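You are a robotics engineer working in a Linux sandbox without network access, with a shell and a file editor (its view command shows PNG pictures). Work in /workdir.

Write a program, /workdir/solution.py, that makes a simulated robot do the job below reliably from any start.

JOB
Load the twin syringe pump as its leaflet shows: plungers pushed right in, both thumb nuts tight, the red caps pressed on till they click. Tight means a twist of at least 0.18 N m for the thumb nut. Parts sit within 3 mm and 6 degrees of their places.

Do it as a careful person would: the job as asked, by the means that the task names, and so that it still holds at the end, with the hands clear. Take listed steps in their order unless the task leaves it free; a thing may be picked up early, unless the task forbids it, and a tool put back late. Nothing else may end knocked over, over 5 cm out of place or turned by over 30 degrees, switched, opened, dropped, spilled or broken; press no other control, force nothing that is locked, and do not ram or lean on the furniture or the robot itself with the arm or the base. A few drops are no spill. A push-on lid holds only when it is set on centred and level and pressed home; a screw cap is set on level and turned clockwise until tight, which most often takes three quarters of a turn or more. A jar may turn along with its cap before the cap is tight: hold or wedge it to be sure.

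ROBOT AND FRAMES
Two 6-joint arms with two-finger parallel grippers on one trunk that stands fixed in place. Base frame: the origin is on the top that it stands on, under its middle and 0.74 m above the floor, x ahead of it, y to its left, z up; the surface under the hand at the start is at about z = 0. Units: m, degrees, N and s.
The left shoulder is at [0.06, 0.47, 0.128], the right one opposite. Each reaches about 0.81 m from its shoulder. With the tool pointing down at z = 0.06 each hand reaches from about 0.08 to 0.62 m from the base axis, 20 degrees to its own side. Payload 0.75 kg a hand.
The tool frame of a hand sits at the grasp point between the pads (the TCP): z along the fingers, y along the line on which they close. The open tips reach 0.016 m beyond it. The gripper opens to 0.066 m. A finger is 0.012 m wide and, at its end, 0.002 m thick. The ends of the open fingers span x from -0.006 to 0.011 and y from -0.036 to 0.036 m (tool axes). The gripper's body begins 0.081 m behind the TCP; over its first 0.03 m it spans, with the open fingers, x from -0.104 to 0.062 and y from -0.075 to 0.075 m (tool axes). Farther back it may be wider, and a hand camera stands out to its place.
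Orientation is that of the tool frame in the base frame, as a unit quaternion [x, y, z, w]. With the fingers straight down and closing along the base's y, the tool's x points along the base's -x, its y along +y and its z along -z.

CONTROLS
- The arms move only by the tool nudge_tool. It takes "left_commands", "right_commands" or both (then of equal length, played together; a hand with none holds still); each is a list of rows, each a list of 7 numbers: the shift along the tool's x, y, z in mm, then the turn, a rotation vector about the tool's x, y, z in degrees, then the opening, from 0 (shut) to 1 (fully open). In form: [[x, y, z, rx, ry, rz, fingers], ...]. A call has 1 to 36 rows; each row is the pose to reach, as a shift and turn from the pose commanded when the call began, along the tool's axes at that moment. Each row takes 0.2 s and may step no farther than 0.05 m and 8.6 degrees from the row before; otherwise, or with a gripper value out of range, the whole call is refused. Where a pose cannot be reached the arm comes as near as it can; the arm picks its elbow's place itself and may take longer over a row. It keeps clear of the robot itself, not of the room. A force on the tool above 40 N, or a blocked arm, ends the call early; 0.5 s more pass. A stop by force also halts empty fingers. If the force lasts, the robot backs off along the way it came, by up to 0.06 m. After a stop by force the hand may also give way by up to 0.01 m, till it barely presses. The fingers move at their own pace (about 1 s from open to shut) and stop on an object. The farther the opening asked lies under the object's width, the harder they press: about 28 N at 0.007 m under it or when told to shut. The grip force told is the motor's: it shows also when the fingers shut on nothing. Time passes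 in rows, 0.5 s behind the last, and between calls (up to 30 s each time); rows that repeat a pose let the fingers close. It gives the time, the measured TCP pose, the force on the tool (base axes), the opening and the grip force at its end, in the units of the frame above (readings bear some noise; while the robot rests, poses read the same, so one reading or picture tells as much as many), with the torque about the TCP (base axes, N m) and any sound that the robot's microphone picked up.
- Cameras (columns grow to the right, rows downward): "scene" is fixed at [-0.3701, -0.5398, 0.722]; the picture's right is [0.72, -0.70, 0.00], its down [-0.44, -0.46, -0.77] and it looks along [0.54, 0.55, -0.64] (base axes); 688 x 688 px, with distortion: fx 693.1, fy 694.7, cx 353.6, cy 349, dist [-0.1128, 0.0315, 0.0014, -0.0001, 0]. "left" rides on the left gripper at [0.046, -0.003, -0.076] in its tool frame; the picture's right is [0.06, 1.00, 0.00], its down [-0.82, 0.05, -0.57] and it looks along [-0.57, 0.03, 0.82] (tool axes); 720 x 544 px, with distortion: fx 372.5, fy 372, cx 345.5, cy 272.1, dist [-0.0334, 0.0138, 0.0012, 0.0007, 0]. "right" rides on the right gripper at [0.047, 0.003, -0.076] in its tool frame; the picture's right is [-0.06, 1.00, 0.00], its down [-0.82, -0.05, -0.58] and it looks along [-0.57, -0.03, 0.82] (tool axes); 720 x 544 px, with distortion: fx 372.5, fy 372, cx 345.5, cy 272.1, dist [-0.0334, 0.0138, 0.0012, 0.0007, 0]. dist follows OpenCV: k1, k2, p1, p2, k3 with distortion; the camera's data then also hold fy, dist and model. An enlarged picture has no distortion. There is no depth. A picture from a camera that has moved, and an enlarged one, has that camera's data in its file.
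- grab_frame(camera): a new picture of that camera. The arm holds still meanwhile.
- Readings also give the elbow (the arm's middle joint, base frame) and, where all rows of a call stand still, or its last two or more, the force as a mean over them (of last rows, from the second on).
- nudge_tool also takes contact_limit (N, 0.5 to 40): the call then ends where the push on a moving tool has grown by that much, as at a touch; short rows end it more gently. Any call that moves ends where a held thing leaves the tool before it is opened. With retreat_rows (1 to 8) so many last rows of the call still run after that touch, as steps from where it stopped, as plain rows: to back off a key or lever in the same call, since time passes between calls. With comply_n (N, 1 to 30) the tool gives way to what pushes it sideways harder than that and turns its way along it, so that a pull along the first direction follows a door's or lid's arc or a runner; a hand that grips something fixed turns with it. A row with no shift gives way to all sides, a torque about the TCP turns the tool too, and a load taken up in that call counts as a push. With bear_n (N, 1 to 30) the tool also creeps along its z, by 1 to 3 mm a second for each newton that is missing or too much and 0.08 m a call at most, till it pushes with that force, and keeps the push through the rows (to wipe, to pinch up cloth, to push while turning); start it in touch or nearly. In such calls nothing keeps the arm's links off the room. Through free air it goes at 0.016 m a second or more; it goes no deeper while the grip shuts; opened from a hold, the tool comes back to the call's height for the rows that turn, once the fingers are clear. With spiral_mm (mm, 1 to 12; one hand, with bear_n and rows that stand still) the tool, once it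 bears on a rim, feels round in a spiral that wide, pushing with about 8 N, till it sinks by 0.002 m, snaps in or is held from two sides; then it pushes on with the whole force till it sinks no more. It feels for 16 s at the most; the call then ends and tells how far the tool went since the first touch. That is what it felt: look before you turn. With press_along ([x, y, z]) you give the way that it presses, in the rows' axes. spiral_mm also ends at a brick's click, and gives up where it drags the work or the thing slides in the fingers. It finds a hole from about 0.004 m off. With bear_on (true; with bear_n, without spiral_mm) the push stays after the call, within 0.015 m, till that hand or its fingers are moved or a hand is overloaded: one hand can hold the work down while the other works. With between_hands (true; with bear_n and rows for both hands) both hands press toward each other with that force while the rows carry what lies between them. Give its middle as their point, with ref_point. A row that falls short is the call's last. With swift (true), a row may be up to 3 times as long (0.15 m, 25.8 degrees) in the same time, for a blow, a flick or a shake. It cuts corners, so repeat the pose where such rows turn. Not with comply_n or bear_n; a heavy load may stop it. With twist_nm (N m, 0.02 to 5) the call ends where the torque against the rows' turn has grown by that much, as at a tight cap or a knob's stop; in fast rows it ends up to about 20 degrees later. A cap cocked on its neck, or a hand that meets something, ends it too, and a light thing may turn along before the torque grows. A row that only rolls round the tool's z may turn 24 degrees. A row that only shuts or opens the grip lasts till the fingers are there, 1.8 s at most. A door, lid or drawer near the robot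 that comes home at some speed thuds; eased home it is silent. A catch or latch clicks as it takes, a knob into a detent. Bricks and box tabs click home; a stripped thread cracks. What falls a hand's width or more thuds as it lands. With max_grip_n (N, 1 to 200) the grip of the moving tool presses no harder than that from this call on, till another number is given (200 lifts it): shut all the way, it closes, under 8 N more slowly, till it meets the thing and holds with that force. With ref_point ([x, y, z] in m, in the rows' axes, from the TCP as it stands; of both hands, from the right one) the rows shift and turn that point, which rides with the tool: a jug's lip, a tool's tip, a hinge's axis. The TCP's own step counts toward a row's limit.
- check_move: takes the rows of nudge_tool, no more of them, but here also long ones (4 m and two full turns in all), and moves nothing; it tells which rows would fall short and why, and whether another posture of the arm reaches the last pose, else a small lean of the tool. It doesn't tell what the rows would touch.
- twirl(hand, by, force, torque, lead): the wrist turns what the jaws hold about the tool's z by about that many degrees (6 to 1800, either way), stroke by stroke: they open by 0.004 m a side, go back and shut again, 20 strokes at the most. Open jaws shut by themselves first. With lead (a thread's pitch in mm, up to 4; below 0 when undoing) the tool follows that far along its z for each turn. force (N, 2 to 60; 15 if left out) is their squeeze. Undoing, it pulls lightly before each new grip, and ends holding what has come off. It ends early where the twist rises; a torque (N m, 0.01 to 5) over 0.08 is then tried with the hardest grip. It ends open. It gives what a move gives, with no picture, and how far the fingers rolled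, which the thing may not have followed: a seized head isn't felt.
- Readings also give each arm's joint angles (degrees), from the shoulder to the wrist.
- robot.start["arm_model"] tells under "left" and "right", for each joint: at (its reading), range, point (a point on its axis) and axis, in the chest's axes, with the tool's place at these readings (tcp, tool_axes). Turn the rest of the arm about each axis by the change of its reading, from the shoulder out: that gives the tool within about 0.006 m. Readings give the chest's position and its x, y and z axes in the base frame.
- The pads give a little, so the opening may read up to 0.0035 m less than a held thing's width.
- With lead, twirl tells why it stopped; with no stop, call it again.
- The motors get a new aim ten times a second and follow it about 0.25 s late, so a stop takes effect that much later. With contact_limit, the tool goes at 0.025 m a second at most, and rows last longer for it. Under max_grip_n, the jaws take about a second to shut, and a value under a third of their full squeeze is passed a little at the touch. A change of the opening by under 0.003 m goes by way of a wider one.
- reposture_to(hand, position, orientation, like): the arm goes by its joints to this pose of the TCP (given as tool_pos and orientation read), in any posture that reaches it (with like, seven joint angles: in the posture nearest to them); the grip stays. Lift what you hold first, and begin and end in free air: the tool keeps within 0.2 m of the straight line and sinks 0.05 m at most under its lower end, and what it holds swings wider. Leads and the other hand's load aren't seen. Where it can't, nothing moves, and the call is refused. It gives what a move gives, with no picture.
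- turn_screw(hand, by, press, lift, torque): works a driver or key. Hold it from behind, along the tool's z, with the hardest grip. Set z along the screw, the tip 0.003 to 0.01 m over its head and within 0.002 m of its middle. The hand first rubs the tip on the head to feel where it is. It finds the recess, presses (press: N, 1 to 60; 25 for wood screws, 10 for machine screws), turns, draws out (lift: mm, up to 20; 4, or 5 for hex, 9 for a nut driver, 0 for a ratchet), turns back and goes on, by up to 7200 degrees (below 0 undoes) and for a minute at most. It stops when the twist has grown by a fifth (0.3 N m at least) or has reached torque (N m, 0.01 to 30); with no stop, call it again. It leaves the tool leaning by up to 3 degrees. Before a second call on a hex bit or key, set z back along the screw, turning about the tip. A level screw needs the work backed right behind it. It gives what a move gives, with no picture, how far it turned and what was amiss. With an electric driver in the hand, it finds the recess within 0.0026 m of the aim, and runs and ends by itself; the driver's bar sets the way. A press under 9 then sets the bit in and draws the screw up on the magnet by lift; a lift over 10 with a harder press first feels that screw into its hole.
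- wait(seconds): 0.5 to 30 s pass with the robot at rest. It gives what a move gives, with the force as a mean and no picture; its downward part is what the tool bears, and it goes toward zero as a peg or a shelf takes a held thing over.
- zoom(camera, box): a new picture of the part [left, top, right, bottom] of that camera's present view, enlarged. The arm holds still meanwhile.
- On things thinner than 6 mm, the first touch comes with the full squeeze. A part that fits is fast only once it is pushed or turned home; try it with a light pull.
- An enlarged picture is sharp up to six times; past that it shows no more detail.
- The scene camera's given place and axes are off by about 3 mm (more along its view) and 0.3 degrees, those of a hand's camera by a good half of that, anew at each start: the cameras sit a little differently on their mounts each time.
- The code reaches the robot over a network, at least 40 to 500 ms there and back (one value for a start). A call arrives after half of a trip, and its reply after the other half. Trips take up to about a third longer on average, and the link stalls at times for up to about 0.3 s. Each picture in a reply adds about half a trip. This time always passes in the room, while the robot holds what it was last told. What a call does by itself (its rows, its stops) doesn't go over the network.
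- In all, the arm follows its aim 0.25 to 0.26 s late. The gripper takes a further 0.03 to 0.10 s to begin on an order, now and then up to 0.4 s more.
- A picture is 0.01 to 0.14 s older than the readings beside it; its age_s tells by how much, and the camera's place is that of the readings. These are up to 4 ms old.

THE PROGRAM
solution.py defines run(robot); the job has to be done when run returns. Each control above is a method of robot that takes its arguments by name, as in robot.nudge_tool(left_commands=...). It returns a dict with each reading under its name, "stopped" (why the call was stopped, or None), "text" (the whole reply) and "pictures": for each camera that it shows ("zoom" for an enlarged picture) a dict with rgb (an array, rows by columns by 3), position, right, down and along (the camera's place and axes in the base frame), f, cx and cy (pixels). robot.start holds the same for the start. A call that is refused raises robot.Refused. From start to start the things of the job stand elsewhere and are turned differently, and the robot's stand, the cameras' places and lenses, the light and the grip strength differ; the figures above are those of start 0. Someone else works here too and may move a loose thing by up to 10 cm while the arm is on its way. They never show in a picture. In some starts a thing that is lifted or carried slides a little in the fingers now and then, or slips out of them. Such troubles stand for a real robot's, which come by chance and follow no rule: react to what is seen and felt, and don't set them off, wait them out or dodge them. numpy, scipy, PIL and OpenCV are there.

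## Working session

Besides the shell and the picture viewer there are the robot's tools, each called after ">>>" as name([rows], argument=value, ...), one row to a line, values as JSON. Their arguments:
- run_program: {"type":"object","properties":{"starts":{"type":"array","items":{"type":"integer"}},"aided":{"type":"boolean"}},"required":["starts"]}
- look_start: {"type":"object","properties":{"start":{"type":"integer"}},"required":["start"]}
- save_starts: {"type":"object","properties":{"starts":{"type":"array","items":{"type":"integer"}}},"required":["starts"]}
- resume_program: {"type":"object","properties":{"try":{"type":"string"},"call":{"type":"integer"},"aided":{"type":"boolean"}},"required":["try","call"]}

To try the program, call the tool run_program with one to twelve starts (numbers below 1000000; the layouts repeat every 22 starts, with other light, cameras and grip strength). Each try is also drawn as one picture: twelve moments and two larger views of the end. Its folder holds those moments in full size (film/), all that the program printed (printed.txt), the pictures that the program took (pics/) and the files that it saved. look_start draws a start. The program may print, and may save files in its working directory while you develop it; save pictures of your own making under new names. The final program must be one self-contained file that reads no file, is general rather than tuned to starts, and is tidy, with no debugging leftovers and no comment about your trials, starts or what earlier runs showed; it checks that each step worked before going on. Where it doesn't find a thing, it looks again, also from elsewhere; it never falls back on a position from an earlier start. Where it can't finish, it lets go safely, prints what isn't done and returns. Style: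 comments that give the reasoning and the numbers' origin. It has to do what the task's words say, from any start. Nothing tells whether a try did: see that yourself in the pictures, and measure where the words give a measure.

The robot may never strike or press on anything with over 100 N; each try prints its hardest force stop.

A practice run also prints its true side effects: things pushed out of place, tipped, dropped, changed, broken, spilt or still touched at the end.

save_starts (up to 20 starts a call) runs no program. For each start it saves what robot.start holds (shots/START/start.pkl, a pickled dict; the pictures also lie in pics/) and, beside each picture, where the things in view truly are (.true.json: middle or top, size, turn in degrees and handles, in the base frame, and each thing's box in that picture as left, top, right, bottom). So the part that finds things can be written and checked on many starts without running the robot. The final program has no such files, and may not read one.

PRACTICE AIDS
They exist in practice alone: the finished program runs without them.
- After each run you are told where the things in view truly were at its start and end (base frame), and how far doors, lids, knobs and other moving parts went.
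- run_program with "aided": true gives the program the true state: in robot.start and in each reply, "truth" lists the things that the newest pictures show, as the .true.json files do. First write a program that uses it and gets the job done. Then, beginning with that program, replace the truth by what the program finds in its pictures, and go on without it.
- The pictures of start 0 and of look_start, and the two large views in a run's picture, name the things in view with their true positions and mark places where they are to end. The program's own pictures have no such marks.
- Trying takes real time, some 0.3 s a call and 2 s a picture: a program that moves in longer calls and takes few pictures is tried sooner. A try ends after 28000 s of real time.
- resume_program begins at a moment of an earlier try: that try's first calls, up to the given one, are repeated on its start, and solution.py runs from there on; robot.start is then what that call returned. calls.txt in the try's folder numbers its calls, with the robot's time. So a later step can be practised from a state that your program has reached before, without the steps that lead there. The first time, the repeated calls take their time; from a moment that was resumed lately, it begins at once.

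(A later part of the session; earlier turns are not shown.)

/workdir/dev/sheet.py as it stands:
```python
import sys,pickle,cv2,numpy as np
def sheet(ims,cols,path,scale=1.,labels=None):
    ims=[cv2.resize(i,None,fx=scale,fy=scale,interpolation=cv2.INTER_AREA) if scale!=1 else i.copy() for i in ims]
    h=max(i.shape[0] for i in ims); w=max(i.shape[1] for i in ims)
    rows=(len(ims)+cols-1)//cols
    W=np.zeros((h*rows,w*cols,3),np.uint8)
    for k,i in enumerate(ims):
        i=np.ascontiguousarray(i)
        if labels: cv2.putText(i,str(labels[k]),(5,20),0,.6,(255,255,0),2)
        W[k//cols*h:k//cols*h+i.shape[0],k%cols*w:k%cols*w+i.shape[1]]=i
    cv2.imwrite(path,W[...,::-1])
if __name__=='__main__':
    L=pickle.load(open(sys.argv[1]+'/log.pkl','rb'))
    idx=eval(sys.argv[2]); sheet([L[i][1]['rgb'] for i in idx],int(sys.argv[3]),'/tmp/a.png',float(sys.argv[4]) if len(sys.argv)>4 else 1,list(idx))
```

```bash
cd /workdir; cat src/60_task.py src/70_job.py
```

```text
# ----------------------------------------------------------------------------------------------
# Handling: taking a part up, bringing it to a pose, letting it go.
# ----------------------------------------------------------------------------------------------

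class Hands:
    def __init__(self, robot):
        self.robot, self.world = robot, World(robot)

    def go(self, arm, pose):
        arm.travel(route(self.world, arm, pose))

    def park(self, arm):
        pose = tool_pose([0.33, arm.shoulder[1], 0.33], 0)
        if apart(arm.pose(), pose)[0] > 0.04:
            self.go(arm, pose)

    def take_turn(self, arm):
        for other in self.world.arms:
            if other is not arm:
                self.park(other)

    def scan(self, eye, things, points=None):
        """One picture, searched for those of these things that are lost; true if none is left."""
        world = self.world
        picture = world.picture(eye, points, closest=6)
        world.match(picture, eye, world.landmarks)
        finder = Finder(world, picture, eye)
        return all([thing.found or finder.find(thing) for thing in things])

    def hover(self, point, distance):
        """Brings a free hand's camera over a point; gives that camera, if any can get there."""
        view = lookout(self.world, point, distance)
        if view:
            self.take_turn(view[0])
            view[0].grip(FULL_OPENING)
            self.go(*view)
            return view[0].eye

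    def search(self, things, near=None):
        """Looks for lost things: where one was last, with the scene camera, then all over the table."""
        world = self.world

        def from_above(x, y, distance):
            eye = self.hover([x, y, 0.01], distance)
            return eye and self.scan(eye, things)
        if near is not None and from_above(*near[:2], 0.27):
            return
        for arm in world.arms:
            self.park(arm)
        for y0, y1 in ((-500, 50), (-100, 450)) if world.known() else ((-500, 450),):
            if self.scan(world.scene, things, box('mat', -50, 480, y0, y1, 0, 60).corners):
                return
        # Till the leaflet is known, the hands stay higher than its top.
        distance = 0.33 if world.known(LEAFLET) else 0.42
        for y, x in itertools.product((-0.36, -0.18, 0, 0.18, 0.36), (0.28, 0.08)):
            if from_above(x, y, distance):
                return
        raise Trouble('not found: ' + ', '.join(thing.name for thing in things if not thing.found))

    def orient(self, eye, cap):
        """A cap's outline is the same either way round, but its groove lies 2 mm off its middle,
        toward the open end. True if the groove shows."""
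        picture = self.world.picture(eye, apply(cap.pose(), CAP.corners), closest=4)
        if not self.world.match(picture, eye, [cap]):
            return False
        pose = inv(eye.pose()) @ cap.pose()
        facing = 6.5 * MM * unit(inv(pose)[:3, 3] * [1, 0, 1])
        offsets = np.arange(-3.5, 3.5, 0.1) * MM
        rings = [rot(Y, a) @ facing + CAP.middle + np.outer(offsets, Y) for a in range(-40, 41, 10)]
        u = np.clip(picture.project(apply(pose, rings)) + 0.5, 0, picture.size - 1).astype(int)
        red = picture.rgb[u[..., 1], u[..., 0], 0].mean(0)
        say('groove', offsets[red.argmin()] * 1e3, red.min() / np.median(red))
        if offsets[red.argmin()] > 0:
            cap.put(cap.pose() @ shift(2 * CAP.middle) @ spin(Z, 180), spread(2, 3))
        return red.min() < 0.9 * np.median(red)

    def locate(self, parts, near=None):
        """Finds parts and confirms each in a further, closer picture: two views also fix its height."""
        world, doubtful = self.world, list(parts)
        for _ in range(len(parts) + 6):
            lost = [part for part in doubtful if not part.found]
            if lost:
                self.search(lost, near)
            part = doubtful[0]
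            near = part.middle()
            eye = self.hover(near, 0.2)
            if eye is None:
                raise Trouble(f'the {part.name} lies out of reach')
            picture = world.picture(eye)
            world.match(picture, eye, world.landmarks)
            for other in list(doubtful):
                seen = apply(inv(eye.pose()), other.middle())
                if np.linalg.norm(seen) < 0.3 and picture.shows(picture.project(seen), 40):
                    other.loosen(lying(other.pose(), 1.5, 2, 1))
                    if world.match(picture, eye, [other]) and (other.shape is not CAP or self.orient(eye, other)):
                        doubtful.remove(other)
            if not doubtful:
                return
            if part in doubtful:
                part.lose()
                Finder(world, picture, eye).find(part)
        raise Trouble(f'the {doubtful[0].name} does not show clearly')

    def survey(self):
        world = self.world
        for arm in world.arms:
            arm.grip(FULL_OPENING)
            arm.travel(sweep(arm, [arm.angles, raised(arm, arm.angles, max(0.33 - arm.pose()[2, 3], 0.01))]))
        for arm in world.arms:
            self.park(arm)
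            world.calibrate(arm)
        self.search(world.things[:3])
        self.locate(world.things[3:])

    def see(self, arm, thing, *landmarks):
        """Looks at a thing with a hand's camera; true if it and the landmarks are where expected."""
        points = None if landmarks else apply(thing.pose(), thing.shape.corners)
        # A pinch lets a part slide between the pads and pivot on them: mostly a little, at times far.
        for slide in (1, 6) if thing is arm.load else (0,):
            own = adjoint(inv(thing.local))
            thing.loosen(own @ spread([1, 0.1, 1], [0.2, 2, 0.2]) @ own.T * slide ** 2)
            seen = self.world.look(arm.eye, [thing, *landmarks], points, closest=1.3)
            if thing in seen:
                break
        return all(one in seen for one in (thing, *landmarks))

    def check(self, arm, thing, *landmarks):
        if not self.see(arm, thing, *landmarks):
            names = ' and the '.join(one.name for one in (thing, *landmarks))
            raise Trouble(f'the picture does not show the {names} as expected')

    def pick(self, arm, part, twin, grip):
        def tool(height):
            return shift(height * Z) @ part.pose() @ twin @ grip
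        self.take_turn(arm)
        arm.grip(gape(part.shape))
        self.go(arm, tool(0.055))
        for height, within in ((0.055, 8), (0.022, 2), (0, 1)):
            arm.settle(tool(height), within * MM)
            self.check(arm, part)
        arm.settle(tool(0), 1 * MM)
        arm.grip(0)
        part.put(part.pose() @ twin, spread(1.5, 2), arm)
        arm.load = part
        if not arm.holding():
            raise Trouble(f'the fingers have not closed on the {part.name}')

    def lift(self, arm):
        arm.travel(arm.line(shift(0.05 * Z) @ arm.pose(), 8 * MM))
        self.check(arm, arm.load)
        say('held', arm.load.local[:3, 3] * 1e3, arm.opening, arm.reply[arm.name + '_finger_force'])

    def stance(self, arm, pose, approach):
        """The twin of the held part with which the hand is best placed at this pose."""
        part = arm.load
        tools = pose @ part.shape.twins @ inv(part.local)
        cost = stances(arm, Room(self.world, part), tools, part.shape.width + 0.004, approach)
        if not np.isfinite(cost.min()):
            raise Trouble(f'the {part.name} sits in the hand so that it cannot go to its place')
        return part.shape.twins[cost.argmin()]

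    def let_go(self, arm):
        part, arm.load = arm.load, None
        part.put(part.pose(), spread(1.5, 2))
        arm.grip(part.shape.width + 0.01)

    def withdraw(self, arm):
        arm.travel(arm.line(shift(0.045 * Z) @ arm.pose(), 8 * MM))

    def lay_down(self, arm, spot):
        """Lowers the held part onto a spot till something bears it."""
        part = arm.load
        self.go(arm, shift(0.045 * Z) @ spot @ inv(part.local))
        self.see(arm, part, self.world.board)
        for height in (0.028, 0.014):
            arm.travel(arm.line(shift(height * Z) @ spot @ inv(part.local)))
        arm.push(shift(-0.008 * Z) @ spot @ inv(part.local), -Z, 5, apply(part.local, part.shape.middle))
        self.let_go(arm)
        self.withdraw(arm)

    def fetch(self, part, seat, approach):
        """Gets a part into a hand that can bring it to its seat, by way of the table if need be."""
        for _ in range(4):
            arm, twin, grip, spot = plan(self.world, part, seat, approach)
            self.pick(arm, part, twin, grip)
            if spot is None:
                return arm
            self.lift(arm)
            self.lay_down(arm, spot @ self.stance(arm, spot, FROM_ABOVE))
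            self.check(arm, part)
        raise Trouble(f'the {part.name} does not come to lie as a hand needs it')

    def free(self, arm):
        """Empties a hand after some trouble, and takes it up and away."""
        part = arm.load
        if part and arm.holding():
            self.lay_down(arm, set_aside(self.world, arm))
        elif part:
            self.let_go(arm)
        elif arm.opening < arm.fingers * FULL_OPENING - 0.01 or arm.fingers == 0:
            arm.grip(arm.opening + 0.012)
        if arm.pose()[2, 3] < 0.15:
            self.withdraw(arm)

    def recover(self, part):
        """Finds out how things stand after some trouble with a part."""
        world = self.world
        for arm in world.arms:
            self.free(arm)
        near = part.middle() if part.found else None
        for arm in world.arms:
            self.park(arm)
        picture = world.picture(world.scene, box('mat', -50, 480, -500, 450, 0, 60).corners)
        for landmark in set(world.landmarks) - set(world.match(picture, world.scene, world.landmarks)):
            landmark.lose()
            self.search([landmark])
        self.locate([part], near)
# ----------------------------------------------------------------------------------------------
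# The job, in the leaflet's order.
# ----------------------------------------------------------------------------------------------

class Seat:
    """A part's place on the pump, in mm in the pump's frame, and how the part gets there.

    It goes in along `way`, led by its point `nose`. At `gap` short of the place it is still 3 to
    4 mm clear of everything; `force` (N) is what it may be pushed with.
    """

    def __init__(self, shape, place, way, gap, nose=(0, 0, 0), force=7):
        self.shape, self.pose, self.way = shape, shift(np.array(place) * MM), way
        self.gap, self.nose, self.force = gap * MM, np.array(nose) * MM, force


# A nut drops over its stud's pilot to a height of 100 mm, and is tight 6 mm further down.
NUT_TRAVEL = 5.8 * MM
SEATS = ([Seat(BARREL, (x, -5.5, 75), -Z, 12) for x in (-34, 34)]
         + [Seat(BAR, (0, 12, 84.6), -Z, 24), Seat(NUT, (0, 12, 100), -Z, 9)]
         + [Seat(PLUNGER, (x, -49.5, 75.3), Y, 89, (0, 125, 0), 4) for x in (-34, 34)]
         + [Seat(YOKE, (0, -66.2, 58.7), -Z, 50), Seat(NUT, (0, -66.2, 100), -Z, 9)]
         + [Seat(CAP, (x, 86, 75), -Y, 11, force=7) for x in (-34, 34)])


class Job(Hands):
    def __init__(self, robot):
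        super().__init__(robot)
        self.done = []

    def goal(self, seat, short=0.0):
        return self.world.pump.pose() @ shift(-seat.way * short) @ seat.pose

    def approach(self, seat):
        """Shifts from a seat at which the hand has to be free: on its way in, and up from there."""
        way = self.world.pump.pose()[:3, :3] @ seat.way
        return [-way * short for short in (0, seat.gap / 2, seat.gap + 0.03)] + [0.03 * Z]

    def offset(self, part, seat):
        """How far a part's middle is short of its place, and how far to the side of it."""
        offset = apply(inv(self.goal(seat)), part.middle()) - part.shape.middle
        return -offset @ seat.way, np.linalg.norm(np.cross(offset, seat.way))

    def engaged(self, part, seat):
        """Whether a part is on its way into a seat, so that it can only go in or out along it."""
        short, aside = self.offset(part, seat)
        return -0.01 < short < seat.gap - 3 * MM and aside < 5 * MM

    def aim(self, arm, seat, twin, landmarks):
        """Brings the held part to the mouth of its seat, by looks and moves."""
        part, nose = arm.load, apply(inv(twin), seat.nose)
        way = self.goal(seat)[:3, :3] @ seat.way
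        # A run-up in one direction takes the play out of the joints.
        for extra, within in [(20, 5), (9, 3)] + [(0, 0.7)] * 5:
            def goal():
                return self.goal(seat, seat.gap + extra * MM) @ twin @ inv(part.local)
            arm.settle(goal(), within * MM, apply(part.local, nose), way)
            self.check(arm, part, *landmarks)
            miss = arm.miss(goal(), apply(part.local, nose), way)
            say('align', miss / MM, step_between(goal(), arm.pose())[3:] * 57.3)
            if not extra and np.linalg.norm(miss) < 0.9 * MM and apart(goal(), arm.pose())[1] < 1.5:
                return

    def drive(self, arm, seat, twin, landmarks):
        """Pushes the held part on into its seat, while that gains ground. True if it is home."""
        part, way = arm.load, self.goal(seat)[:3, :3] @ seat.way
        short = self.offset(part, seat)[0]
        # The first stretch goes straight on as it was aimed; after that the seat guides the part.
        goal = shift(way * min(short + 4 * MM, 0.06)) @ arm.pose()
        while True:
            before, arm.sounds = short, []
            left = arm.push(goal, way, seat.force, apply(part.local @ inv(twin), seat.nose))
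            if arm.sounds[-1:] == ['snap']:
                return True
            self.check(arm, part, *landmarks)
            short, aside = self.offset(part, seat)
            say('  == pushed left %.1f short %.1f aside %.1f' % (left / MM, short / MM, aside / MM))
            if short < 1.5 * MM and aside < 4 * MM and seat.shape is not CAP:
                return True
            if before - short < 2 * MM:
                return False
            goal = self.goal(seat, -4 * MM) @ twin @ inv(part.local)

    def insert(self, arm, seat):
        """Brings the held part into its seat; where it catches, it is drawn back and aimed anew."""
        part, way = arm.load, self.goal(seat)[:3, :3] @ seat.way
        # Plungers and caps go onto a barrel, which has some play in its saddles.
        landmarks = [self.world.pump] + [barrel for barrel in self.world.known(BARREL)
                                         if seat.way[1] and self.offset(barrel, seat)[1] < 0.01]
        if not self.engaged(part, seat):
            self.lift(arm)
        twin = self.stance(arm, self.goal(seat), self.approach(seat))
        if not self.engaged(part, seat):
            self.go(arm, self.goal(seat, seat.gap + 0.035) @ twin @ inv(part.local))
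        for _ in range(4):
            home = False
            try:
                if not self.engaged(part, seat):
                    self.aim(arm, seat, twin, landmarks)
                home = self.drive(arm, seat, twin, landmarks)
                if home:
                    return
            finally:
                if not home and arm.holding():
                    back = seat.gap + 0.03 - self.offset(part, seat)[0]
                    arm.travel(arm.line(shift(-way * back) @ arm.pose(), 5 * MM))
        raise Trouble(f'the {part.name} does not go into its place')

    def tighten(self, arm, nut, seat):
        """Screws a nut down its stud in strokes of the wrist, taking a new grip for each."""
        running = []
        for _ in range(14):
            arm.roll(-158 - arm.angles[5])
            running += [arm.roll(4), arm.roll(4)]
            nut.loosen(spread([0.1, 0.1, 1], 0.1))
            self.check(arm, nut, self.world.pump)
            height, tool = self.offset(nut, seat)[0], arm.pose()
            say('stroke', height * 1e3, self.offset(nut, seat)[1] * 1e3)
            upright = frame(turn_onto(tool[:3, 2], -Z) @ tool[:3, :3], self.goal(seat, height + 0.02)[:3, 3])
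            arm.settle(upright, 0.8 * MM, 0.012 * Z, Z)
            arm.grip(0)
            twists, tight = [0, 0], False
            while arm.angles[5] < 150 and not tight:
                step = np.clip((0.29 - twists[-1]) / 0.008, 4, 40 if height > -3.7 * MM else 18)
                twists.append(arm.roll(min(step, 156 - arm.angles[5])) - np.mean(running))
                tight = min(twists[-2:]) > 0.28 or (np.array(twists) > 0.22).sum() > 10
            say(np.mean(running), np.round(twists, 2).tolist())
            arm.grip(nut.shape.width + 0.01)
            if tight:
                return
        raise Trouble('the thumb nut does not get tight')

    def install(self, part, seat):
        pump = self.world.pump
        arm = self.fetch(part, self.goal(seat), self.approach(seat))
        self.insert(arm, seat)
        self.let_go(arm)
        part.put(part.pose(), spread(1.5, 2), pump)
        if seat.shape is NUT:
            self.tighten(arm, part, seat)
        self.withdraw(arm)
        self.check(arm, part, pump)
        short, aside = self.offset(part, seat)
        say('  == released', part.name, short * 1e3, aside * 1e3, arm.sounds)
        short += NUT_TRAVEL * (seat.shape is NUT)
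        if seat.shape is CAP and arm.sounds[-1:] != ['snap']:
            raise Trouble('the cap has popped off its catch again')
        if short > 2.2 * MM or aside > 3 * MM:
            raise Trouble(f'the {part.name} is {np.hypot(short, aside) / MM:.0f} mm off its place')

    def fill(self, seat):
        """Gets some part of the right kind into a seat, trying anew after each trouble."""
        spare = [part for part in self.world.known(seat.shape) if part not in self.done]
        spare.sort(key=lambda part: np.linalg.norm(part.middle() - self.goal(seat)[:3, 3]))
        for _ in range(8):
            part = spare[0]
            try:
                self.install(part, seat)
                self.done.append(part)
                return
            except Trouble as trouble:
                print(f'trying again: {trouble}')
                say('TROUBLE', trouble)
            self.recover(part)
            if not self.engaged(part, seat):
                part.put(part.pose(), spread(1.5, 2))
                spare.reverse()
        raise Trouble(f'the {seat.shape.name} is not in its place after eight tries')

    def work(self):
        self.survey()
        for seat in SEATS:
            self.fill(seat)

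    def finish(self):
        for arm in self.world.arms:
            self.free(arm)
            self.park(arm)


def run(robot):
    job = Job(robot)
    try:
        job.work()
    except Trouble as trouble:
        print(f'giving up: {trouble}')
    job.finish()
    for seat in SEATS[len(job.done):]:
        print(f'not done: {seat.shape.name}')
```

```bash
cd /workdir; cat dev/tail.py dev/x1.py dev/x3.py dev/r.py dev/v.py dev/off.py dev/j.py dev/z.py dev/sub.py build.sh; ls runs/033_start1 runs/033_start2 | head -50
```

```text
# ======================================================================= DEV TAIL
import sys, os, time, pickle
sys.path.insert(0, '/workdir/dev')
np.set_printoptions(precision=1, suppress=True, linewidth=170)
DEV = dict(calls=0, pic=0, t0=time.time(), fit=None, quiet=False)
def say(*a):
    with open('log.txt', 'a') as o: print('[%d]' % DEV['calls'], *a, file=o)
class Spy:
    def __init__(s, robot): s._r = robot; s.start = robot.start; s.Refused = robot.Refused
    def __getattr__(s, n):
        f = getattr(s._r, n)
        def g(**k):
            r = f(**k); DEV['calls'] += 1; DEV['last'] = r
            with open('replies.txt', 'a') as o: o.write('--- %d %s %s\n%s\n' % (DEV['calls'], n, {a: b for a, b in k.items() if 'commands' not in a}, r['text']))
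            if r.get('stopped'): say('STOPPED', n, r['stopped'])
            for l in r['text'].split('\n'):
                if 'sound' in l or 'heard' in l: say('SOUND', l)
            return r
        return g
def draw(fit, gap=3):
    pic = fit.picture; im = pic.rgb.copy(); im[pic.hidden > 0] = im[pic.hidden > 0] // 4 * 3 + np.uint8([20, 0, 20])
    try:
        e = Edges(pic, fit.placed(), list(range(len(fit.things))), gap); u, _ = fit.linearise(e)
        for p, s in zip(u, e.signed): cv2.circle(im, tuple(np.round(p).astype(int)), 0, (255, 0, 255) if s else (0, 255, 255), 1)
    except Exception as x: pass
    return im
U6 = np.r_[1e3, 1e3, 1e3, 57.3, 57.3, 57.3]
_fit, _match, _picture = World.fit, World.match, World.picture
def fit_(s, *a, **k):
    r = _fit(s, *a, **k); DEV['fit'] = r[0]; DEV['fits'].append((r[0], [t.name for t in a[2]])); return r
def picture_(s, eye, *a, **k):
    p = _picture(s, eye, *a, **k); os.makedirs('v', exist_ok=True)
    DEV['shot'] = DEV['last']['pictures']['zoom']
    return p
def match_(s, picture, eye, things, *a, **k):
    DEV['fits'] = []; t = time.time(); b = {x: inv(eye.pose()) @ x.pose() for x in s.known()}; e0 = eye.pose()
    seen = _match(s, picture, eye, things, *a, **k)
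    txt = ' | '.join(' '.join('%s %.2f/%d' % (n[:5], f.support[i], f.count[i]) for i, n in enumerate(names)) for f, names in DEV['fits'])
    say('look', eye.name, txt, 'cam', step_between(e0, eye.pose()) * U6, '%.1fs' % (time.time() - t))
    if DEV['fits']: cv2.imwrite('v/%04d.jpg' % DEV['calls'], draw(DEV['fit'])[..., ::-1], [cv2.IMWRITE_JPEG_QUALITY, 92])
    with open('v/%04d.pkl' % DEV['calls'], 'wb') as o:
        sh = {k: v for k, v in DEV['shot'].items() if k != 'rgb'}
        pickle.dump(dict(shot=sh, jpg=cv2.imencode('.jpg', picture.rgb[..., ::-1], [cv2.IMWRITE_JPEG_QUALITY, 97, cv2.IMWRITE_JPEG_SAMPLING_FACTOR, cv2.IMWRITE_JPEG_SAMPLING_FACTOR_444])[1], eye=eye.name, cam=eye.pose(), mount=eye.local,
            opening=eye.parent.opening if eye.parent else None, angles=eye.parent.angles if eye.parent else None,
            things=[(x.name, inv(eye.pose()) @ x.pose(), b.get(x), x in seen, x.parent.name if x.parent else None) for x in s.known()]), o)
    return seen
DEV['fits'] = []
World.fit, World.match, World.picture = fit_, match_, picture_
SHAPES = {k: v for k, v in globals().items() if isinstance(v, Shape)}
CLASSES = {k: v for k, v in globals().items() if isinstance(v, type) and v.__module__ == Shape.__module__}
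def save(job, tag):
    class P(pickle.Pickler):
        def persistent_id(s, o):
            if isinstance(o, Spy): return 'robot'
            if isinstance(o, Shape): return [k for k, v in SHAPES.items() if v is o][0]
            if isinstance(o, type) and CLASSES.get(o.__name__) is o: return 'class ' + o.__name__
    os.makedirs('ck', exist_ok=True)
    w = job.world
    for a in w.arms: a.reply = {k: v for k, v in a.reply.items() if k != 'pictures'}
    with open('ck/%d.pkl' % DEV['calls'], 'wb') as o: P(o).dump((job, {k: v for k, v in w.robot.start.items()} if not os.path.exists('ck/start') else None))
    if not os.path.exists('ck/start'): open('ck/start', 'w').write(str(DEV['calls']))
    say('CHECKPOINT', tag)
def load(path, robot):
    class U(pickle.Unpickler):
        def persistent_load(s, k): return robot if k == 'robot' else CLASSES[k[6:]] if k.startswith('class ') else SHAPES[k]
    d = os.path.dirname(path)
    robot.start = U(open(d + '/' + open(d + '/start').read() + '.pkl', 'rb')).load()[1]
    DEV['calls'] = int(os.path.basename(path)[:-4])
    return U(open(path, 'rb')).load()[0]
def truth_init(w, tr):
    def put(shape, T, d): [t for t in w.things if t.shape is shape and not t.found][0].put(T, d)
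    bs = [np.array(t['centre']) for t in tr if t['name'] == 'syringe barrel']
    for t in tr:
        c = np.array(t['centre']); n = t['name']
        if n == 'syringe pump': put(PUMP, shift(c * [1, 1, 0] + [0, 0, .007]), spread([1, 1, .1], [.05, .05, .3]))
        if n == 'syringe barrel': put(BARREL, shift(c - [0, .0495, 0]), spread([1, 1, 1], [1, .1, 1]))
        if n == 'plunger': put(PLUNGER, shift(c - [0, .0625, 0]), spread([1, 1, 1], [1, .1, 1]))
        if n == 'tip cap': put(CAP, shift(c - [0, .011, 0]), spread([1, 1, 1], [1, .1, 1]))
        if n == 'thumb nut': put(NUT, shift(c - [0, 0, .007]), spread(1, [1 + t['tilt'], 1 + t['tilt'], .1]))
        if n == 'clamp bar': put(BAR, frame(rot(Z, t['yaw'] + 90), c - [0, 0, .0045]), spread(1, 1 + t['tilt']))
        if n == 'pusher yoke': put(YOKE, frame(rot(Z, t['yaw'] + 90), c) @ shift([0, -.007, -.0175]), spread(1, 1 + t['tilt']))
    put(BOARD, shift(np.mean(bs, 0) * [1, 1, 0] + [.055, -.091, 0]), spread([2, 2, .1], [.05, .05, 1.5]))

_send=Arm.send
def send_(s,aims,**k):
    aims=list(aims); b=(s.aim,s.angles); r=_send(s,aims,**k)
    w=np.r_[s.reply[s.name+'_force'],s.reply[s.name+'_ft_torque']]
    with open('joints.pkl','ab') as o: pickle.dump(dict(call=DEV['calls'],arm=s.name,aim0=b[0],q0=b[1],aims=np.array(aims),q=s.angles,tau=-np.degrees(s.jacobian(np.zeros(3)).T@w),load=s.load and s.load.name,stop=r,tag=DEV.get('tag')),o)
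    return r
Arm.send=send_
def status(job,thing,tag=''):
    T=inv(job.world.pump.pose())@thing.pose(); say('  ==',tag,thing.name,T[:3,3]*1e3,'y',T[:3,1]*57.3,'z',T[:3,2]*57.3)
def S(*p): return shift(np.array(p)*MM)
def begin(robot):
    job=Job(Spy(robot)); job.survey(); return job
def snap(job,eye,points,closest):
    job.world.match(job.world.picture(eye,points,closest),eye,[])
_run=run; _fill=Job.fill; _survey=Job.survey
def fill_(s,seat):
    save(s,'seat %d %s'%(SEATS.index(seat),seat.shape.name)); t=time.process_time(); _fill(s,seat); say('CPU',time.process_time()-t)
Job.fill=fill_
def run(robot):
    try: _run(Spy(robot))
    except Exception:
        import traceback; say('CRASH',traceback.format_exc()); raise
    say('END')
import sys,glob,re
for d in sorted(glob.glob('/workdir/runs/%s*'%sys.argv[1])):
    L=open(d+'/log.txt').read().split('\n'); out=[]
    for l in L:
        if 'CHECKPOINT' in l: out.append('\n  '+re.sub('CHECKPOINT seat ','',l))
        elif '== released' in l: w=l.split(); k=[i for i,x in enumerate(w) if re.match(r'-?\d+\.\d',x)]; out.append('ok(%.1f,%.1f)'%(float(w[k[0]]),float(w[k[1]])))
        elif '== pushed' in l: w=l.split(); out.append('p%s/%s'%(w[-3],w[-1]))
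        elif ' held ' in l: out.append('H')
        elif 'stroke' in l: out.append('s')
        elif 'SOUND' in l: out.append('<%s>'%l.split('heard:')[-1].strip())
        elif 'TROUBLE' in l or 'STOPPED' in l or 'CRASH' in l or 'END' in l: out.append(l[:150])
    print(d.split('/')[-1],' '.join(out))
    p=open(d+'/printed.txt').read().strip()
    if p: print('   PRINTED',p[-500:].replace('\n',' | '))
import sys,glob,cv2,pickle,numpy as np
sys.path.insert(0,'/workdir/dev')
from sheet import sheet
# v.py RUN 1,2,3 [cols] [scale] [raw]
d=sys.argv[1]; d=d if '/' in d else sorted(glob.glob('/workdir/runs/'+d+'*'))[-1]
ids=[int(x) for x in sys.argv[2].split(',')]
raw=len(sys.argv)>5
ims=[(cv2.imdecode(pickle.load(open(f'{d}/v/{i:04d}.pkl','rb'))['jpg'],1) if raw else cv2.imread(f'{d}/v/{i:04d}.jpg'))[...,::-1] for i in ids]
sheet(ims,int(sys.argv[3]) if len(sys.argv)>3 else 2,'/tmp/a.png',float(sys.argv[4]) if len(sys.argv)>4 else 1,ids)
import glob,os
os.environ['OMP_NUM_THREADS']='1'
for f in sorted(glob.glob('/workdir/src/[0-9]*.py'))+['/workdir/dev/tail.py','/workdir/dev/x1.py']: exec(compile(open(f).read(),f,'exec'))
say=print
class NoRobot: start=None; Refused=Exception
def ck(run,n): return load(glob.glob(f'/workdir/runs/{run}*/ck/{n}.pkl')[0],Spy(NoRobot()))
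import pickle,numpy as np,glob
np.set_printoptions(precision=2,suppress=True,linewidth=200,sign=' ',floatmode='fixed')
def J(run):
    out=[]
    with open(sorted(glob.glob(f'/workdir/runs/{run}*/joints.pkl'))[-1],'rb') as f:
        while True:
            try: out.append(pickle.load(f))
            except EOFError: return out
KP=np.array([0.75, 2.2, 3.3, 0.9, 1.5, 0.28])
# z.py RUN id x0 y0 x1 y1 scale -> enlarged overlay of all things as believed
exec(open('/workdir/dev/lib.py').read())
from sheet import sheet
SH={s.name:s for s in list(globals().values()) if isinstance(s,Shape)}
def zoomed(run,i,x0,y0,x1,y1,k):
    d=pickle.load(open(sorted(glob.glob(f'/workdir/runs/{run}*/v/{int(i):04d}.pkl'))[-1],'rb'))
    p=Picture(dict(d['shot'],rgb=cv2.imdecode(d['jpg'],1)[...,::-1]))
    th=[(SH[t[0]].solids,t[1]) for t in d['things']]; ch=[j for j,t in enumerate(d['things']) if p.takes_in(SH[t[0]],t[1])]
    fit=Fit(p,th,np.zeros((len(th),6,1))); e=Edges(p,fit.placed(),ch,2.5); u,_=fit.linearise(e)
    im=cv2.resize(p.rgb[y0:y1,x0:x1],None,fx=k,fy=k,interpolation=cv2.INTER_CUBIC)
    for q,s in zip((u-[x0,y0]+.5)*k,e.signed): cv2.circle(im,tuple(q.astype(int)),1,(255,0,255) if s else (0,200,0),-1)
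    return im
if __name__=='__main__':
    a=sys.argv; sheet([zoomed(a[1],i,*map(int,a[3:7]),float(a[7])) for i in a[2].split(',')],3,'/tmp/a.png')
def sub(f,a,b):
    f='/workdir/'+f
    s=open(f).read(); assert s.count(a)==1,(f,a,s.count(a)); open(f,'w').write(s.replace(a,b))
#!/bin/bash
# ./build.sh            -> final solution.py ;  ./build.sh x.py -> dev build with tail + experiment
cd /workdir
python - "$@" <<'PY'
import sys,glob
parts=[open(f).read().strip('\n') for f in sorted(glob.glob('src/[0-9]*.py'))]
if len(sys.argv)>1: parts+=[open('dev/tail.py').read()]+[open(f).read() for f in sys.argv[1:]]
s='\n\n\n'.join(parts)+'\n'; compile(s,'solution.py','exec'); open('solution.py','w').write(s)
PY
runs/033_start1:
calls.txt
ck
film
film.png
joints.pkl
log.txt
pics
printed.txt
replies.txt
solution.py
v

runs/033_start2:
calls.txt
ck
film
film.png
joints.pkl
log.txt
pics
printed.txt
replies.txt
solution.py
v
```

```bash
cd /workdir; python dev/r.py 033; grep CPU runs/033_start*/log.txt; stat -c '%y %n' runs/033_start*/ck/* runs/033_start*/log.txt runs/033_start*/film.png runs/033_start*/solution.py; head -5 runs/033_start2/calls.txt; tail -3 runs/033_start2/calls.txt; awk '{print $2,$3}' runs/033_start2/calls.txt | awk '{print $2}' | sort | uniq -c | sort -rn | head
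```

```text
033_start1 
  [27] 0 barrel H p-0.0/0.3 ok(0.2,0.1) 
  [80] 1 barrel H p-0.1/0.8 ok(0.2,0.5) 
  [117] 2 clamp bar H [130] TROUBLE the clamp bar sits in the hand so that it cannot go to its place H H H [175] TROUBLE no hand can take the clamp bar as it lies [181] TROUBLE no hand can take the clamp bar as it lies [187] TROUBLE no hand can take the clamp bar as it lies [193] TROUBLE no hand can take the clamp bar as it lies [199] TROUBLE no hand can take the clamp bar as it lies [205] TROUBLE no hand can take the clamp bar as it lies [213] END
   PRINTED amp bar as it lies | trying again: no hand can take the clamp bar as it lies | trying again: no hand can take the clamp bar as it lies | trying again: no hand can take the clamp bar as it lies | trying again: no hand can take the clamp bar as it lies | trying again: no hand can take the clamp bar as it lies | giving up: the clamp bar is not in its place after eight tries | not done: clamp bar | not done: thumb nut | not done: plunger | not done: plunger | not done: yoke | not done: thumb nut | not done: cap | not done: cap
033_start2 
  [26] 0 barrel H p-0.2/0.7 ok(0.6,0.2) 
  [70] 1 barrel H p0.3/0.1 ok(0.8,0.4) 
  [112] 2 clamp bar H H p1.1/0.7 ok(2.1,0.6) 
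  [216] 3 thumb nut H H p-2.0/0.7 s s s s s s s s ok(-6.6,0.4) 
  [490] 4 plunger H p30.2/0.3 p-0.2/0.3 ok(0.1,0.3) 
  [557] 5 plunger H p30.3/0.8 p6.0/0.5 p-0.7/1.0 ok(-0.6,1.1) 
  [637] 6 yoke H p51.1/0.9 p56.0/2.1 p40.0/0.6 p40.5/1.1 p2.0/1.0 p1.5/1.3 [775] TROUBLE the yoke does not go into its place H p2.1/0.7 p2.2/0.6 p16.5/0.4 p1.5/0.4 p4.3/0.5 p2.2/0.2 p1.9/0.6 p1.6/0.4 p2.9/0.7 [1009] TROUBLE the yoke does not go into its place H p46.7/1.6 p4.8/1.1 p1.8/1.0 p1.5/1.2 ok(0.8,0.9) 
  [1116] 7 thumb nut H p-0.7/0.3 s s s s s s s s s ok(-5.5,0.4) 
  [1358] 8 cap H H <snap> ok(-1.0,1.9) 
  [1428] 9 cap H H <snap> ok(-0.5,1.7) [1499] END
   PRINTED trying again: the yoke does not go into its place | trying again: the yoke does not go into its place
runs/033_start1/log.txt:[80] CPU 6.4806976469999995
runs/033_start1/log.txt:[117] CPU 5.920404111000003
runs/033_start2/log.txt:[70] CPU 7.011490874
runs/033_start2/log.txt:[112] CPU 6.106673741999998
runs/033_start2/log.txt:[216] CPU 18.384132897
runs/033_start2/log.txt:[490] CPU 25.385898415
runs/033_start2/log.txt:[557] CPU 6.089180444999997
runs/033_start2/log.txt:[637] CPU 8.376771220000009
runs/033_start2/log.txt:[1116] CPU 67.37426788
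runs/033_start2/log.txt:[1358] CPU 14.969662212000003
runs/033_start2/log.txt:[1428] CPU 16.982703594000014
runs/033_start2/log.txt:[1497] CPU 17.098807298000025
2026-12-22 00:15:11.905772914 +0000 runs/033_start1/ck/117.pkl
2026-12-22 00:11:45.971514049 +0000 runs/033_start1/ck/27.pkl
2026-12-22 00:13:39.769147933 +0000 runs/033_start1/ck/80.pkl
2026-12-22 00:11:45.974868044 +0000 runs/033_start1/ck/start
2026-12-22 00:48:47.834914151 +0000 runs/033_start2/ck/1116.pkl
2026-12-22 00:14:24.605254194 +0000 runs/033_start2/ck/112.pkl
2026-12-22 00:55:42.552542679 +0000 runs/033_start2/ck/1358.pkl
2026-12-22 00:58:03.260078367 +0000 runs/033_start2/ck/1428.pkl
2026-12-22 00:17:42.851398881 +0000 runs/033_start2/ck/216.pkl
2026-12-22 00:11:41.799513874 +0000 runs/033_start2/ck/26.pkl
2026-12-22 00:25:03.185549864 +0000 runs/033_start2/ck/490.pkl
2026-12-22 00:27:29.570113300 +0000 runs/033_start2/ck/557.pkl
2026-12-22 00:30:37.148457907 +0000 runs/033_start2/ck/637.pkl
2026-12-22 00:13:06.559204867 +0000 runs/033_start2/ck/70.pkl
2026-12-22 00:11:41.802992320 +0000 runs/033_start2/ck/start
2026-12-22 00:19:37.183533798 +0000 runs/033_start1/log.txt
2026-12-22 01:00:32.023636686 +0000 runs/033_start2/log.txt
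1970-01-01 00:00:00.000000000 +0000 runs/033_start1/film.png
1970-01-01 00:00:00.000000000 +0000 runs/033_start2/film.png
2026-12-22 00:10:22.699253724 +0000 runs/033_start1/solution.py
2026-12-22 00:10:22.851497383 +0000 runs/033_start2/solution.py
1 1.1 s nudge_tool
2 2.7 s nudge_tool
3 3.6 s nudge_tool
4 5.2 s nudge_tool
5 5.3 s zoom
1497 2083.0 s zoom
1498 2085.7 s nudge_tool
1499 2090.2 s nudge_tool
   1499 s
```

```bash
cd /workdir; sed -n '/CHECKPOINT seat 2/,$p' runs/033_start1/log.txt | grep -v guess | cut -c1-220 | head -70; grep 'clamp' runs/033_start1/log.txt | head -20 | cut -c1-200
```

```text
[117] CHECKPOINT seat 2 clamp bar
[117] plan clamp bar take [inf 0.6] give [0.3 inf] direct inf 0 0
[117]   relay 6.627316025914793 1 3 [295. -60.   0.] 90.0 168 4.8629358021600915
[117]   relay 5.048405799120006 1 3 [ 104.5 -117.2   23.8] -89.93409845959677 168 5.048405799120006
[121] look right board 0.89/20 clamp 0.96/117 cam [ 0.2 -0.1 -0.2  0.3  0.   0.1] 0.1s
[123] look right board 0.88/23 clamp 0.97/147 cam [-0.2 -0.1 -0.1  0.   0.  -0. ] 0.1s
[127] look right board 0.88/26 clamp 0.98/156 cam [-0.  -0.2  0.2  0.  -0.   0. ] 0.1s
[130] look right board 0.92/26 clamp 0.89/129 cam [ 0.1 -0.2  0.1  0.1  0.1 -0. ] 0.1s
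[130] held [-2.2 -0.1 19.4] 0.0148 33.1
[130] TROUBLE the clamp bar sits in the hand so that it cannot go to its place
[132] look right pump 0.96/40 board 0.86/191 clamp 0.94/101 cam [ 0.7  0.9  1.3 -0.1 -0.1  0. ] 0.2s
[135]    push left 18.2 borne -0.5 [-0.1 -0.7  0. ] [ 0.2 -0.  -0.3] F [-0.6  2.5  2.6]
[136]    push left 16.4 borne 0.0 [ 0.  -0.1  0. ] [ 0.4 -0.  -0.1] F [0.1 1.6 2.8]
[137]    push left 13.6 borne 0.0 [-0.3 -0.4  0. ] [ 0.4 -0.  -0.1] F [0.5 0.7 4.1]
[138]    push left 11.5 borne 0.3 [-0.3  0.   0. ] [ 0.5 -0.  -0.2] F [0.6 0.4 2.9]
[139]    push left 9.3 borne 0.6 [-0.7 -0.2  0. ] [ 0.4 -0.  -0.1] F [0.7 0.  3.8]
[140]    push left 9.3 borne 2.2 [-0.4  0.1  0. ] [ 0.6  0.1 -0. ] F [-2.3 -0.5  7.2]
[141]    push left 9.0 borne 5.6 [-0.1  0.5  0. ] [0.6 0.4 0.2] F [-0.9 -4.7 11.6]
[148] look scene pump 0.74/200 board 0.89/275 cam [ 0.1 -0.5 -0.3 -0.  -0.   0. ] 0.2s
[151] look right pump 0.89/194 board 0.91/520 cam [ 0.7  0.7  0.4 -0.   0.  -0.1] 0.2s
[151] look right clamp 0.97/77 cam [ 0.1 -0.4 -0.3  0.  -0.   0. ] 0.1s
[151] plan clamp bar take [inf 0.5] give [0.3 inf] direct inf 0 0
[151]   relay 5.769894230040368 1 6 [295.  -0.   0.] -90.00000000000001 168 3.942232543086734
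[151]   relay 4.744723204845095 1 5 [310.  -0.   0.] -90.00000000000001 168 3.963473204845096
[154] look right pump 0.95/10 board 0.83/331 clamp 0.99/113 cam [-0.6 -0.   1.1  0.   0.2  0.1] 0.1s
[156] look right pump 0.00/0 board 0.81/260 clamp 0.99/135 | board 0.81/260 clamp 0.99/135 cam [ 0.1 -0.1 -0.1  0.1 -0.   0. ] 0.3s
[160] look right pump 0.00/0 board 0.76/217 clamp 0.99/156 | board 0.76/221 clamp 0.99/156 cam [ 0.1 -0.2  0.3  0.1  0.   0. ] 0.4s
[164] look right pump 0.96/2 board 0.87/276 clamp 0.97/121 | board 0.87/272 clamp 0.97/121 cam [-0.1  0.3  0.  -0.2  0.  -0. ] 0.4s
[164] held [ 2.2 -0.  16.9] 0.0149 32.8
[165] STOPPED nudge_tool stopped in row 15 (right hand): the held thing left the tool; the commanded pose is now the measured one
[165] TROUBLE the right arm was stopped on its way: stopped in row 15 (right hand): the held thing left the tool; the commanded pose is now the measured one
[169] look scene pump 0.74/201 board 0.89/276 cam [ 0.  -0.3 -0.1 -0.  -0.   0. ] 0.2s
[172] look right pump 0.91/284 board 0.92/52 cam [ 0.4 -0.6 -0.  -0.1  0.2 -0.1] 0.2s
[172] look right clamp 0.04/72 cam [0. 0. 0. 0. 0. 0.] 0.3s
[175] look right pump 0.88/367 board 0.90/270 cam [ 0.4 -0.5  0.2  0.  -0.   0. ] 0.2s
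[175] look right clamp 0.99/96 cam [-0. -0.  0. -0.  0. -0.] 0.1s
[175] plan clamp bar take [inf inf] give [0.3 inf] direct inf 0 0
[175] TROUBLE no hand can take the clamp bar as it lies
[178] look scene pump 0.74/199 board 0.88/283 cam [ 0.  -0.4 -0.2 -0.  -0.  -0. ] 0.1s
[181] look left pump 0.86/246 board 0.76/343 cam [-0.2  0.1 -0.2 -0.   0.1  0. ] 0.3s
[181] look left clamp 0.99/35 cam [ 0.  0.  0. -0. -0.  0.] 0.1s
[181] plan clamp bar take [inf inf] give [0.3 inf] direct inf 0 0
[181] TROUBLE no hand can take the clamp bar as it lies
[184] look scene pump 0.75/198 board 0.88/288 cam [ 0.  -0.3 -0.2 -0.   0.  -0. ] 0.2s
[187] look left pump 0.86/237 board 0.74/339 cam [-0.  -0.1 -0.  -0.   0.  -0. ] 0.2s
[187] look left clamp 0.97/39 cam [ 0. -0. -0.  0. -0.  0.] 0.1s
[187] plan clamp bar take [inf inf] give [0.3 inf] direct inf 0 0
[187] TROUBLE no hand can take the clamp bar as it lies
[190] look scene pump 0.74/199 board 0.88/283 cam [-0.  -0.3 -0.1 -0.   0.  -0. ] 0.2s
[193] look left pump 0.86/237 board 0.75/341 cam [-0.1 -0.1  0.1  0.  -0.   0. ] 0.2s
[193] look left clamp 0.99/36 cam [-0. -0. -0.  0.  0. -0.] 0.1s
[193] plan clamp bar take [inf inf] give [0.3 inf] direct inf 0 0
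[193] TROUBLE no hand can take the clamp bar as it lies
[196] look scene pump 0.75/199 board 0.88/280 cam [-0.  -0.2 -0.1 -0.   0.  -0. ] 0.1s
[199] look left pump 0.86/242 board 0.74/343 cam [ 0.1  0.  -0.1 -0.   0.  -0. ] 0.2s
[199] look left clamp 0.99/37 cam [ 0.  0.  0.  0. -0.  0.] 0.1s
[199] plan clamp bar take [inf inf] give [0.3 inf] direct inf 0 0
[199] TROUBLE no hand can take the clamp bar as it lies
[202] look scene pump 0.74/199 board 0.88/281 cam [-0.  -0.2 -0.  -0.   0.  -0. ] 0.2s
[205] look left pump 0.86/239 board 0.75/347 cam [ 0.  -0.1 -0.2  0.  -0.  -0. ] 0.2s
[205] look left clamp 0.99/36 cam [-0. -0. -0.  0.  0. -0.] 0.1s
[205] plan clamp bar take [inf inf] give [0.3 inf] direct inf 0 0
[205] TROUBLE no hand can take the clamp bar as it lies
[208] look scene pump 0.74/199 board 0.88/284 cam [-0.  -0.2 -0.  -0.  -0.  -0. ] 0.1s
[211] look left pump 0.86/233 board 0.74/342 cam [ 0.1  0.1  0.1 -0.   0.  -0. ] 0.2s
[211] look left clamp 0.98/39 cam [ 0. -0. -0.  0.  0.  0.] 0.0s
[213] END
[10]    guess clamp bar colour 0.88 support 0.90/49 [  61.1 -341.7   13.8] -136
[10]    guess clamp bar colour 0.82 support 0.90/49 [  65.2 -337.8   13.8] 44
[10]    guess clamp bar colour 0.71 support 0.67/36 [  67.2 -332.3   17.7] 44
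[10]    guess clamp bar colour 0.68 support 0.69/36 [  56.8 -341.5   17.7] -141
[10]    guess clamp bar colour 0.65 support 0.62/49 [  82.6 -321.6   13.8] 45
[10]    guess clamp bar colour 0.64 support 0.41/36 [  82.6 -317.9   17.7] -145
[16] look right clamp 0.98/96 cam [ 0.   0.2 -0.1  0.  -0.  -0. ] 0.1s
[117] CHECKPOINT seat 2 clamp bar
[117] plan clamp bar take [inf 0.6] give [0.3 inf] direct inf 0 0
[121] look right board 0.89/20 clamp 0.96/117 cam [ 0.2 -0.1 -0.2  0.3  0.   0.1] 0.1s
[123] look right board 0.88/23 clamp 0.97/147 cam [-0.2 -0.1 -0.1  0.   0.  -0. ] 0.1s
[127] look right board 0.88/26 clamp 0.98/156 cam [-0.  -0.2  0.2  0.  -0.   0. ] 0.1s
[130] look right board 0.92/26 clamp 0.89/129 cam [ 0.1 -0.2  0.1  0.1  0.1 -0. ] 0.1s
[130] TROUBLE the clamp bar sits in the hand so that it cannot go to its place
[132] look right pump 0.96/40 board 0.86/191 clamp 0.94/101 cam [ 0.7  0.9  1.3 -0.1 -0.1  0. ] 0.2s
[151] look right clamp 0.97/77 cam [ 0.1 -0.4 -0.3  0.  -0.   0. ] 0.1s
[151] plan clamp bar take [inf 0.5] give [0.3 inf] direct inf 0 0
[154] look right pump 0.95/10 board 0.83/331 clamp 0.99/113 cam [-0.6 -0.   1.1  0.   0.2  0.1] 0.1s
[156] look right pump 0.00/0 board 0.81/260 clamp 0.99/135 | board 0.81/260 clamp 0.99/135 cam [ 0.1 -0.1 -0.1  0.1 -0.   0. ] 0.3s
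[160] look right pump 0.00/0 board 0.76/217 clamp 0.99/156 | board 0.76/221 clamp 0.99/156 cam [ 0.1 -0.2  0.3  0.1  0.   0. ] 0.4s
```

```bash
cd /workdir; grep -c zoom runs/033_start2/calls.txt; python dev/v.py 033_start1 121,130,164,175 2 0.8
```

```text
215
```

View /tmp/a.png

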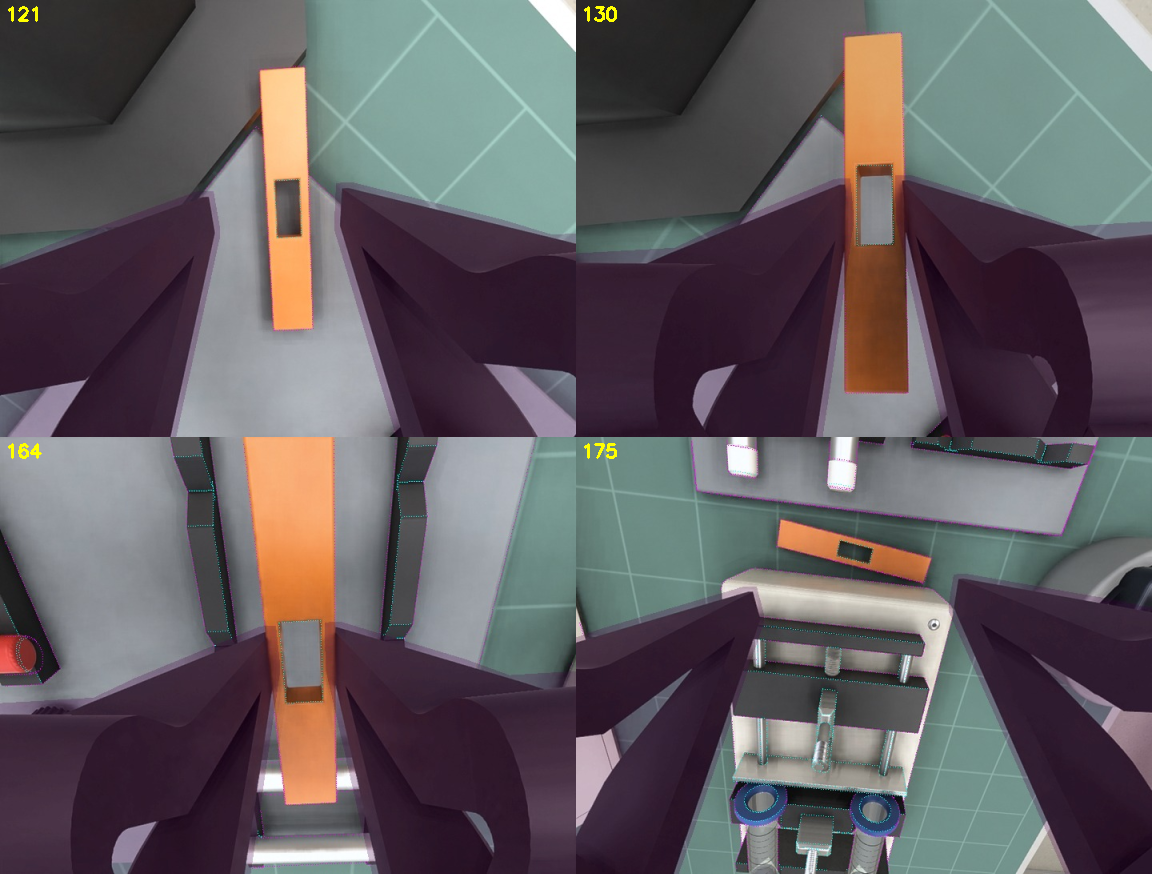

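```bash
cd /workdir; ls runs | tr '\n' ' '; for d in runs/014_*; do echo $d $(stat -c '%y' $d/solution.py | cut -c12-19) $(ls -t --time-style=full-iso -l $d | grep -v 1970 | sed -n 2p | awk '{print $7,$9}'); done; nproc; free -g; ps aux | head -20
```

```text
002_start0 003_start0 004_start7 004_start8 005_start0 005_start3 006_start0 007_start0 008_start0 009_start2 010_start2 011_start2 012_start2 012_start4 013_start0 014_start0 014_start1 014_start10 014_start2 014_start3 014_start4 014_start5 014_start6 014_start7 014_start8 014_start9 015_start0 016_start0 017_start0 018_start0 019_start0 020_start0 021_start0 022_start0 023_start0 024_start0 025_start0 026_start0 027_start0 028_start0 029_start0 030_start0 031_start0 032_start0 033_start1 033_start2 runs/014_start0 20:51:08 20:52:17.953260464 film
runs/014_start1 20:51:11 20:52:26.395965994 film
runs/014_start10 20:50:34 20:51:48.209186849 film
runs/014_start2 20:50:34 20:51:45.206951143 film
runs/014_start3 20:51:07 20:52:20.696554177 film
runs/014_start4 20:51:51 20:52:57.367014095 film
runs/014_start5 20:51:09 20:52:27.496725857 film
runs/014_start6 20:50:33 20:51:57.103680412 film
runs/014_start7 20:51:50 20:52:58.199014130 film
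runs/014_start8 20:51:50 20:52:57.587014104 film
runs/014_start9 20:50:34 20:51:46.151727601 film
2
               total        used        free      shared  buff/cache   available
Mem:               3           0           3           0           0           3
Swap:              0           0           0
USER       PID %CPU %MEM    VSZ   RSS TTY      STAT START   TIME COMMAND
root         1  0.3  0.3  68132 13668 ?        S<Ll Dec21   1:14 /process_api --firecracker-init --addr 0.0.0.0:2024 --max-ws-buffer-size 32768 --block-local-connections --log-vsock-port 5002 --control-vsock-port 5001 --listen-vsock-port 2024 --tcp-readiness-only --auth-required
root         2  0.0  0.0      0     0 ?        S    Dec21   0:00 [kthreadd]
root         3  0.0  0.0      0     0 ?        S    Dec21   0:00 [pool_workqueue_release]
root         4  0.0  0.0      0     0 ?        I<   Dec21   0:00 [kworker/R-rcu_gp]
root         5  0.0  0.0      0     0 ?        I<   Dec21   0:00 [kworker/R-sync_wq]
root         6  0.0  0.0      0     0 ?        I<   Dec21   0:00 [kworker/R-kvfree_rcu_reclaim]
root         7  0.0  0.0      0     0 ?        I<   Dec21   0:00 [kworker/R-slub_flushwq]
root         8  0.0  0.0      0     0 ?        I<   Dec21   0:00 [kworker/R-netns]
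root        10  0.0  0.0      0     0 ?        I<   Dec21   0:00 [kworker/0:0H-events_highpri]
root        13  0.0  0.0      0     0 ?        I<   Dec21   0:00 [kworker/R-mm_percpu_wq]
root        14  0.0  0.0      0     0 ?        S    Dec21   0:00 [ksoftirqd/0]
root        15  0.0  0.0      0     0 ?        I    Dec21   0:02 [rcu_preempt]
root        16  0.0  0.0      0     0 ?        S    Dec21   0:00 [rcu_exp_par_gp_kthread_worker/0]
root        17  0.0  0.0      0     0 ?        S    Dec21   0:00 [rcu_exp_gp_kthread_worker]
root        18  0.0  0.0      0     0 ?        S    Dec21   0:00 [migration/0]
root        19  0.0  0.0      0     0 ?        I<   Dec21   0:00 [kworker/R-vmap_drain]
root        20  0.0  0.0      0     0 ?        I<   Dec21   0:00 [kworker/R-vmap_drain_helpers]
root        21  0.0  0.0      0     0 ?        S    Dec21   0:00 [cpuhp/0]
root        22  0.0  0.0      0     0 ?        S    Dec21   0:00 [cpuhp/1]
```

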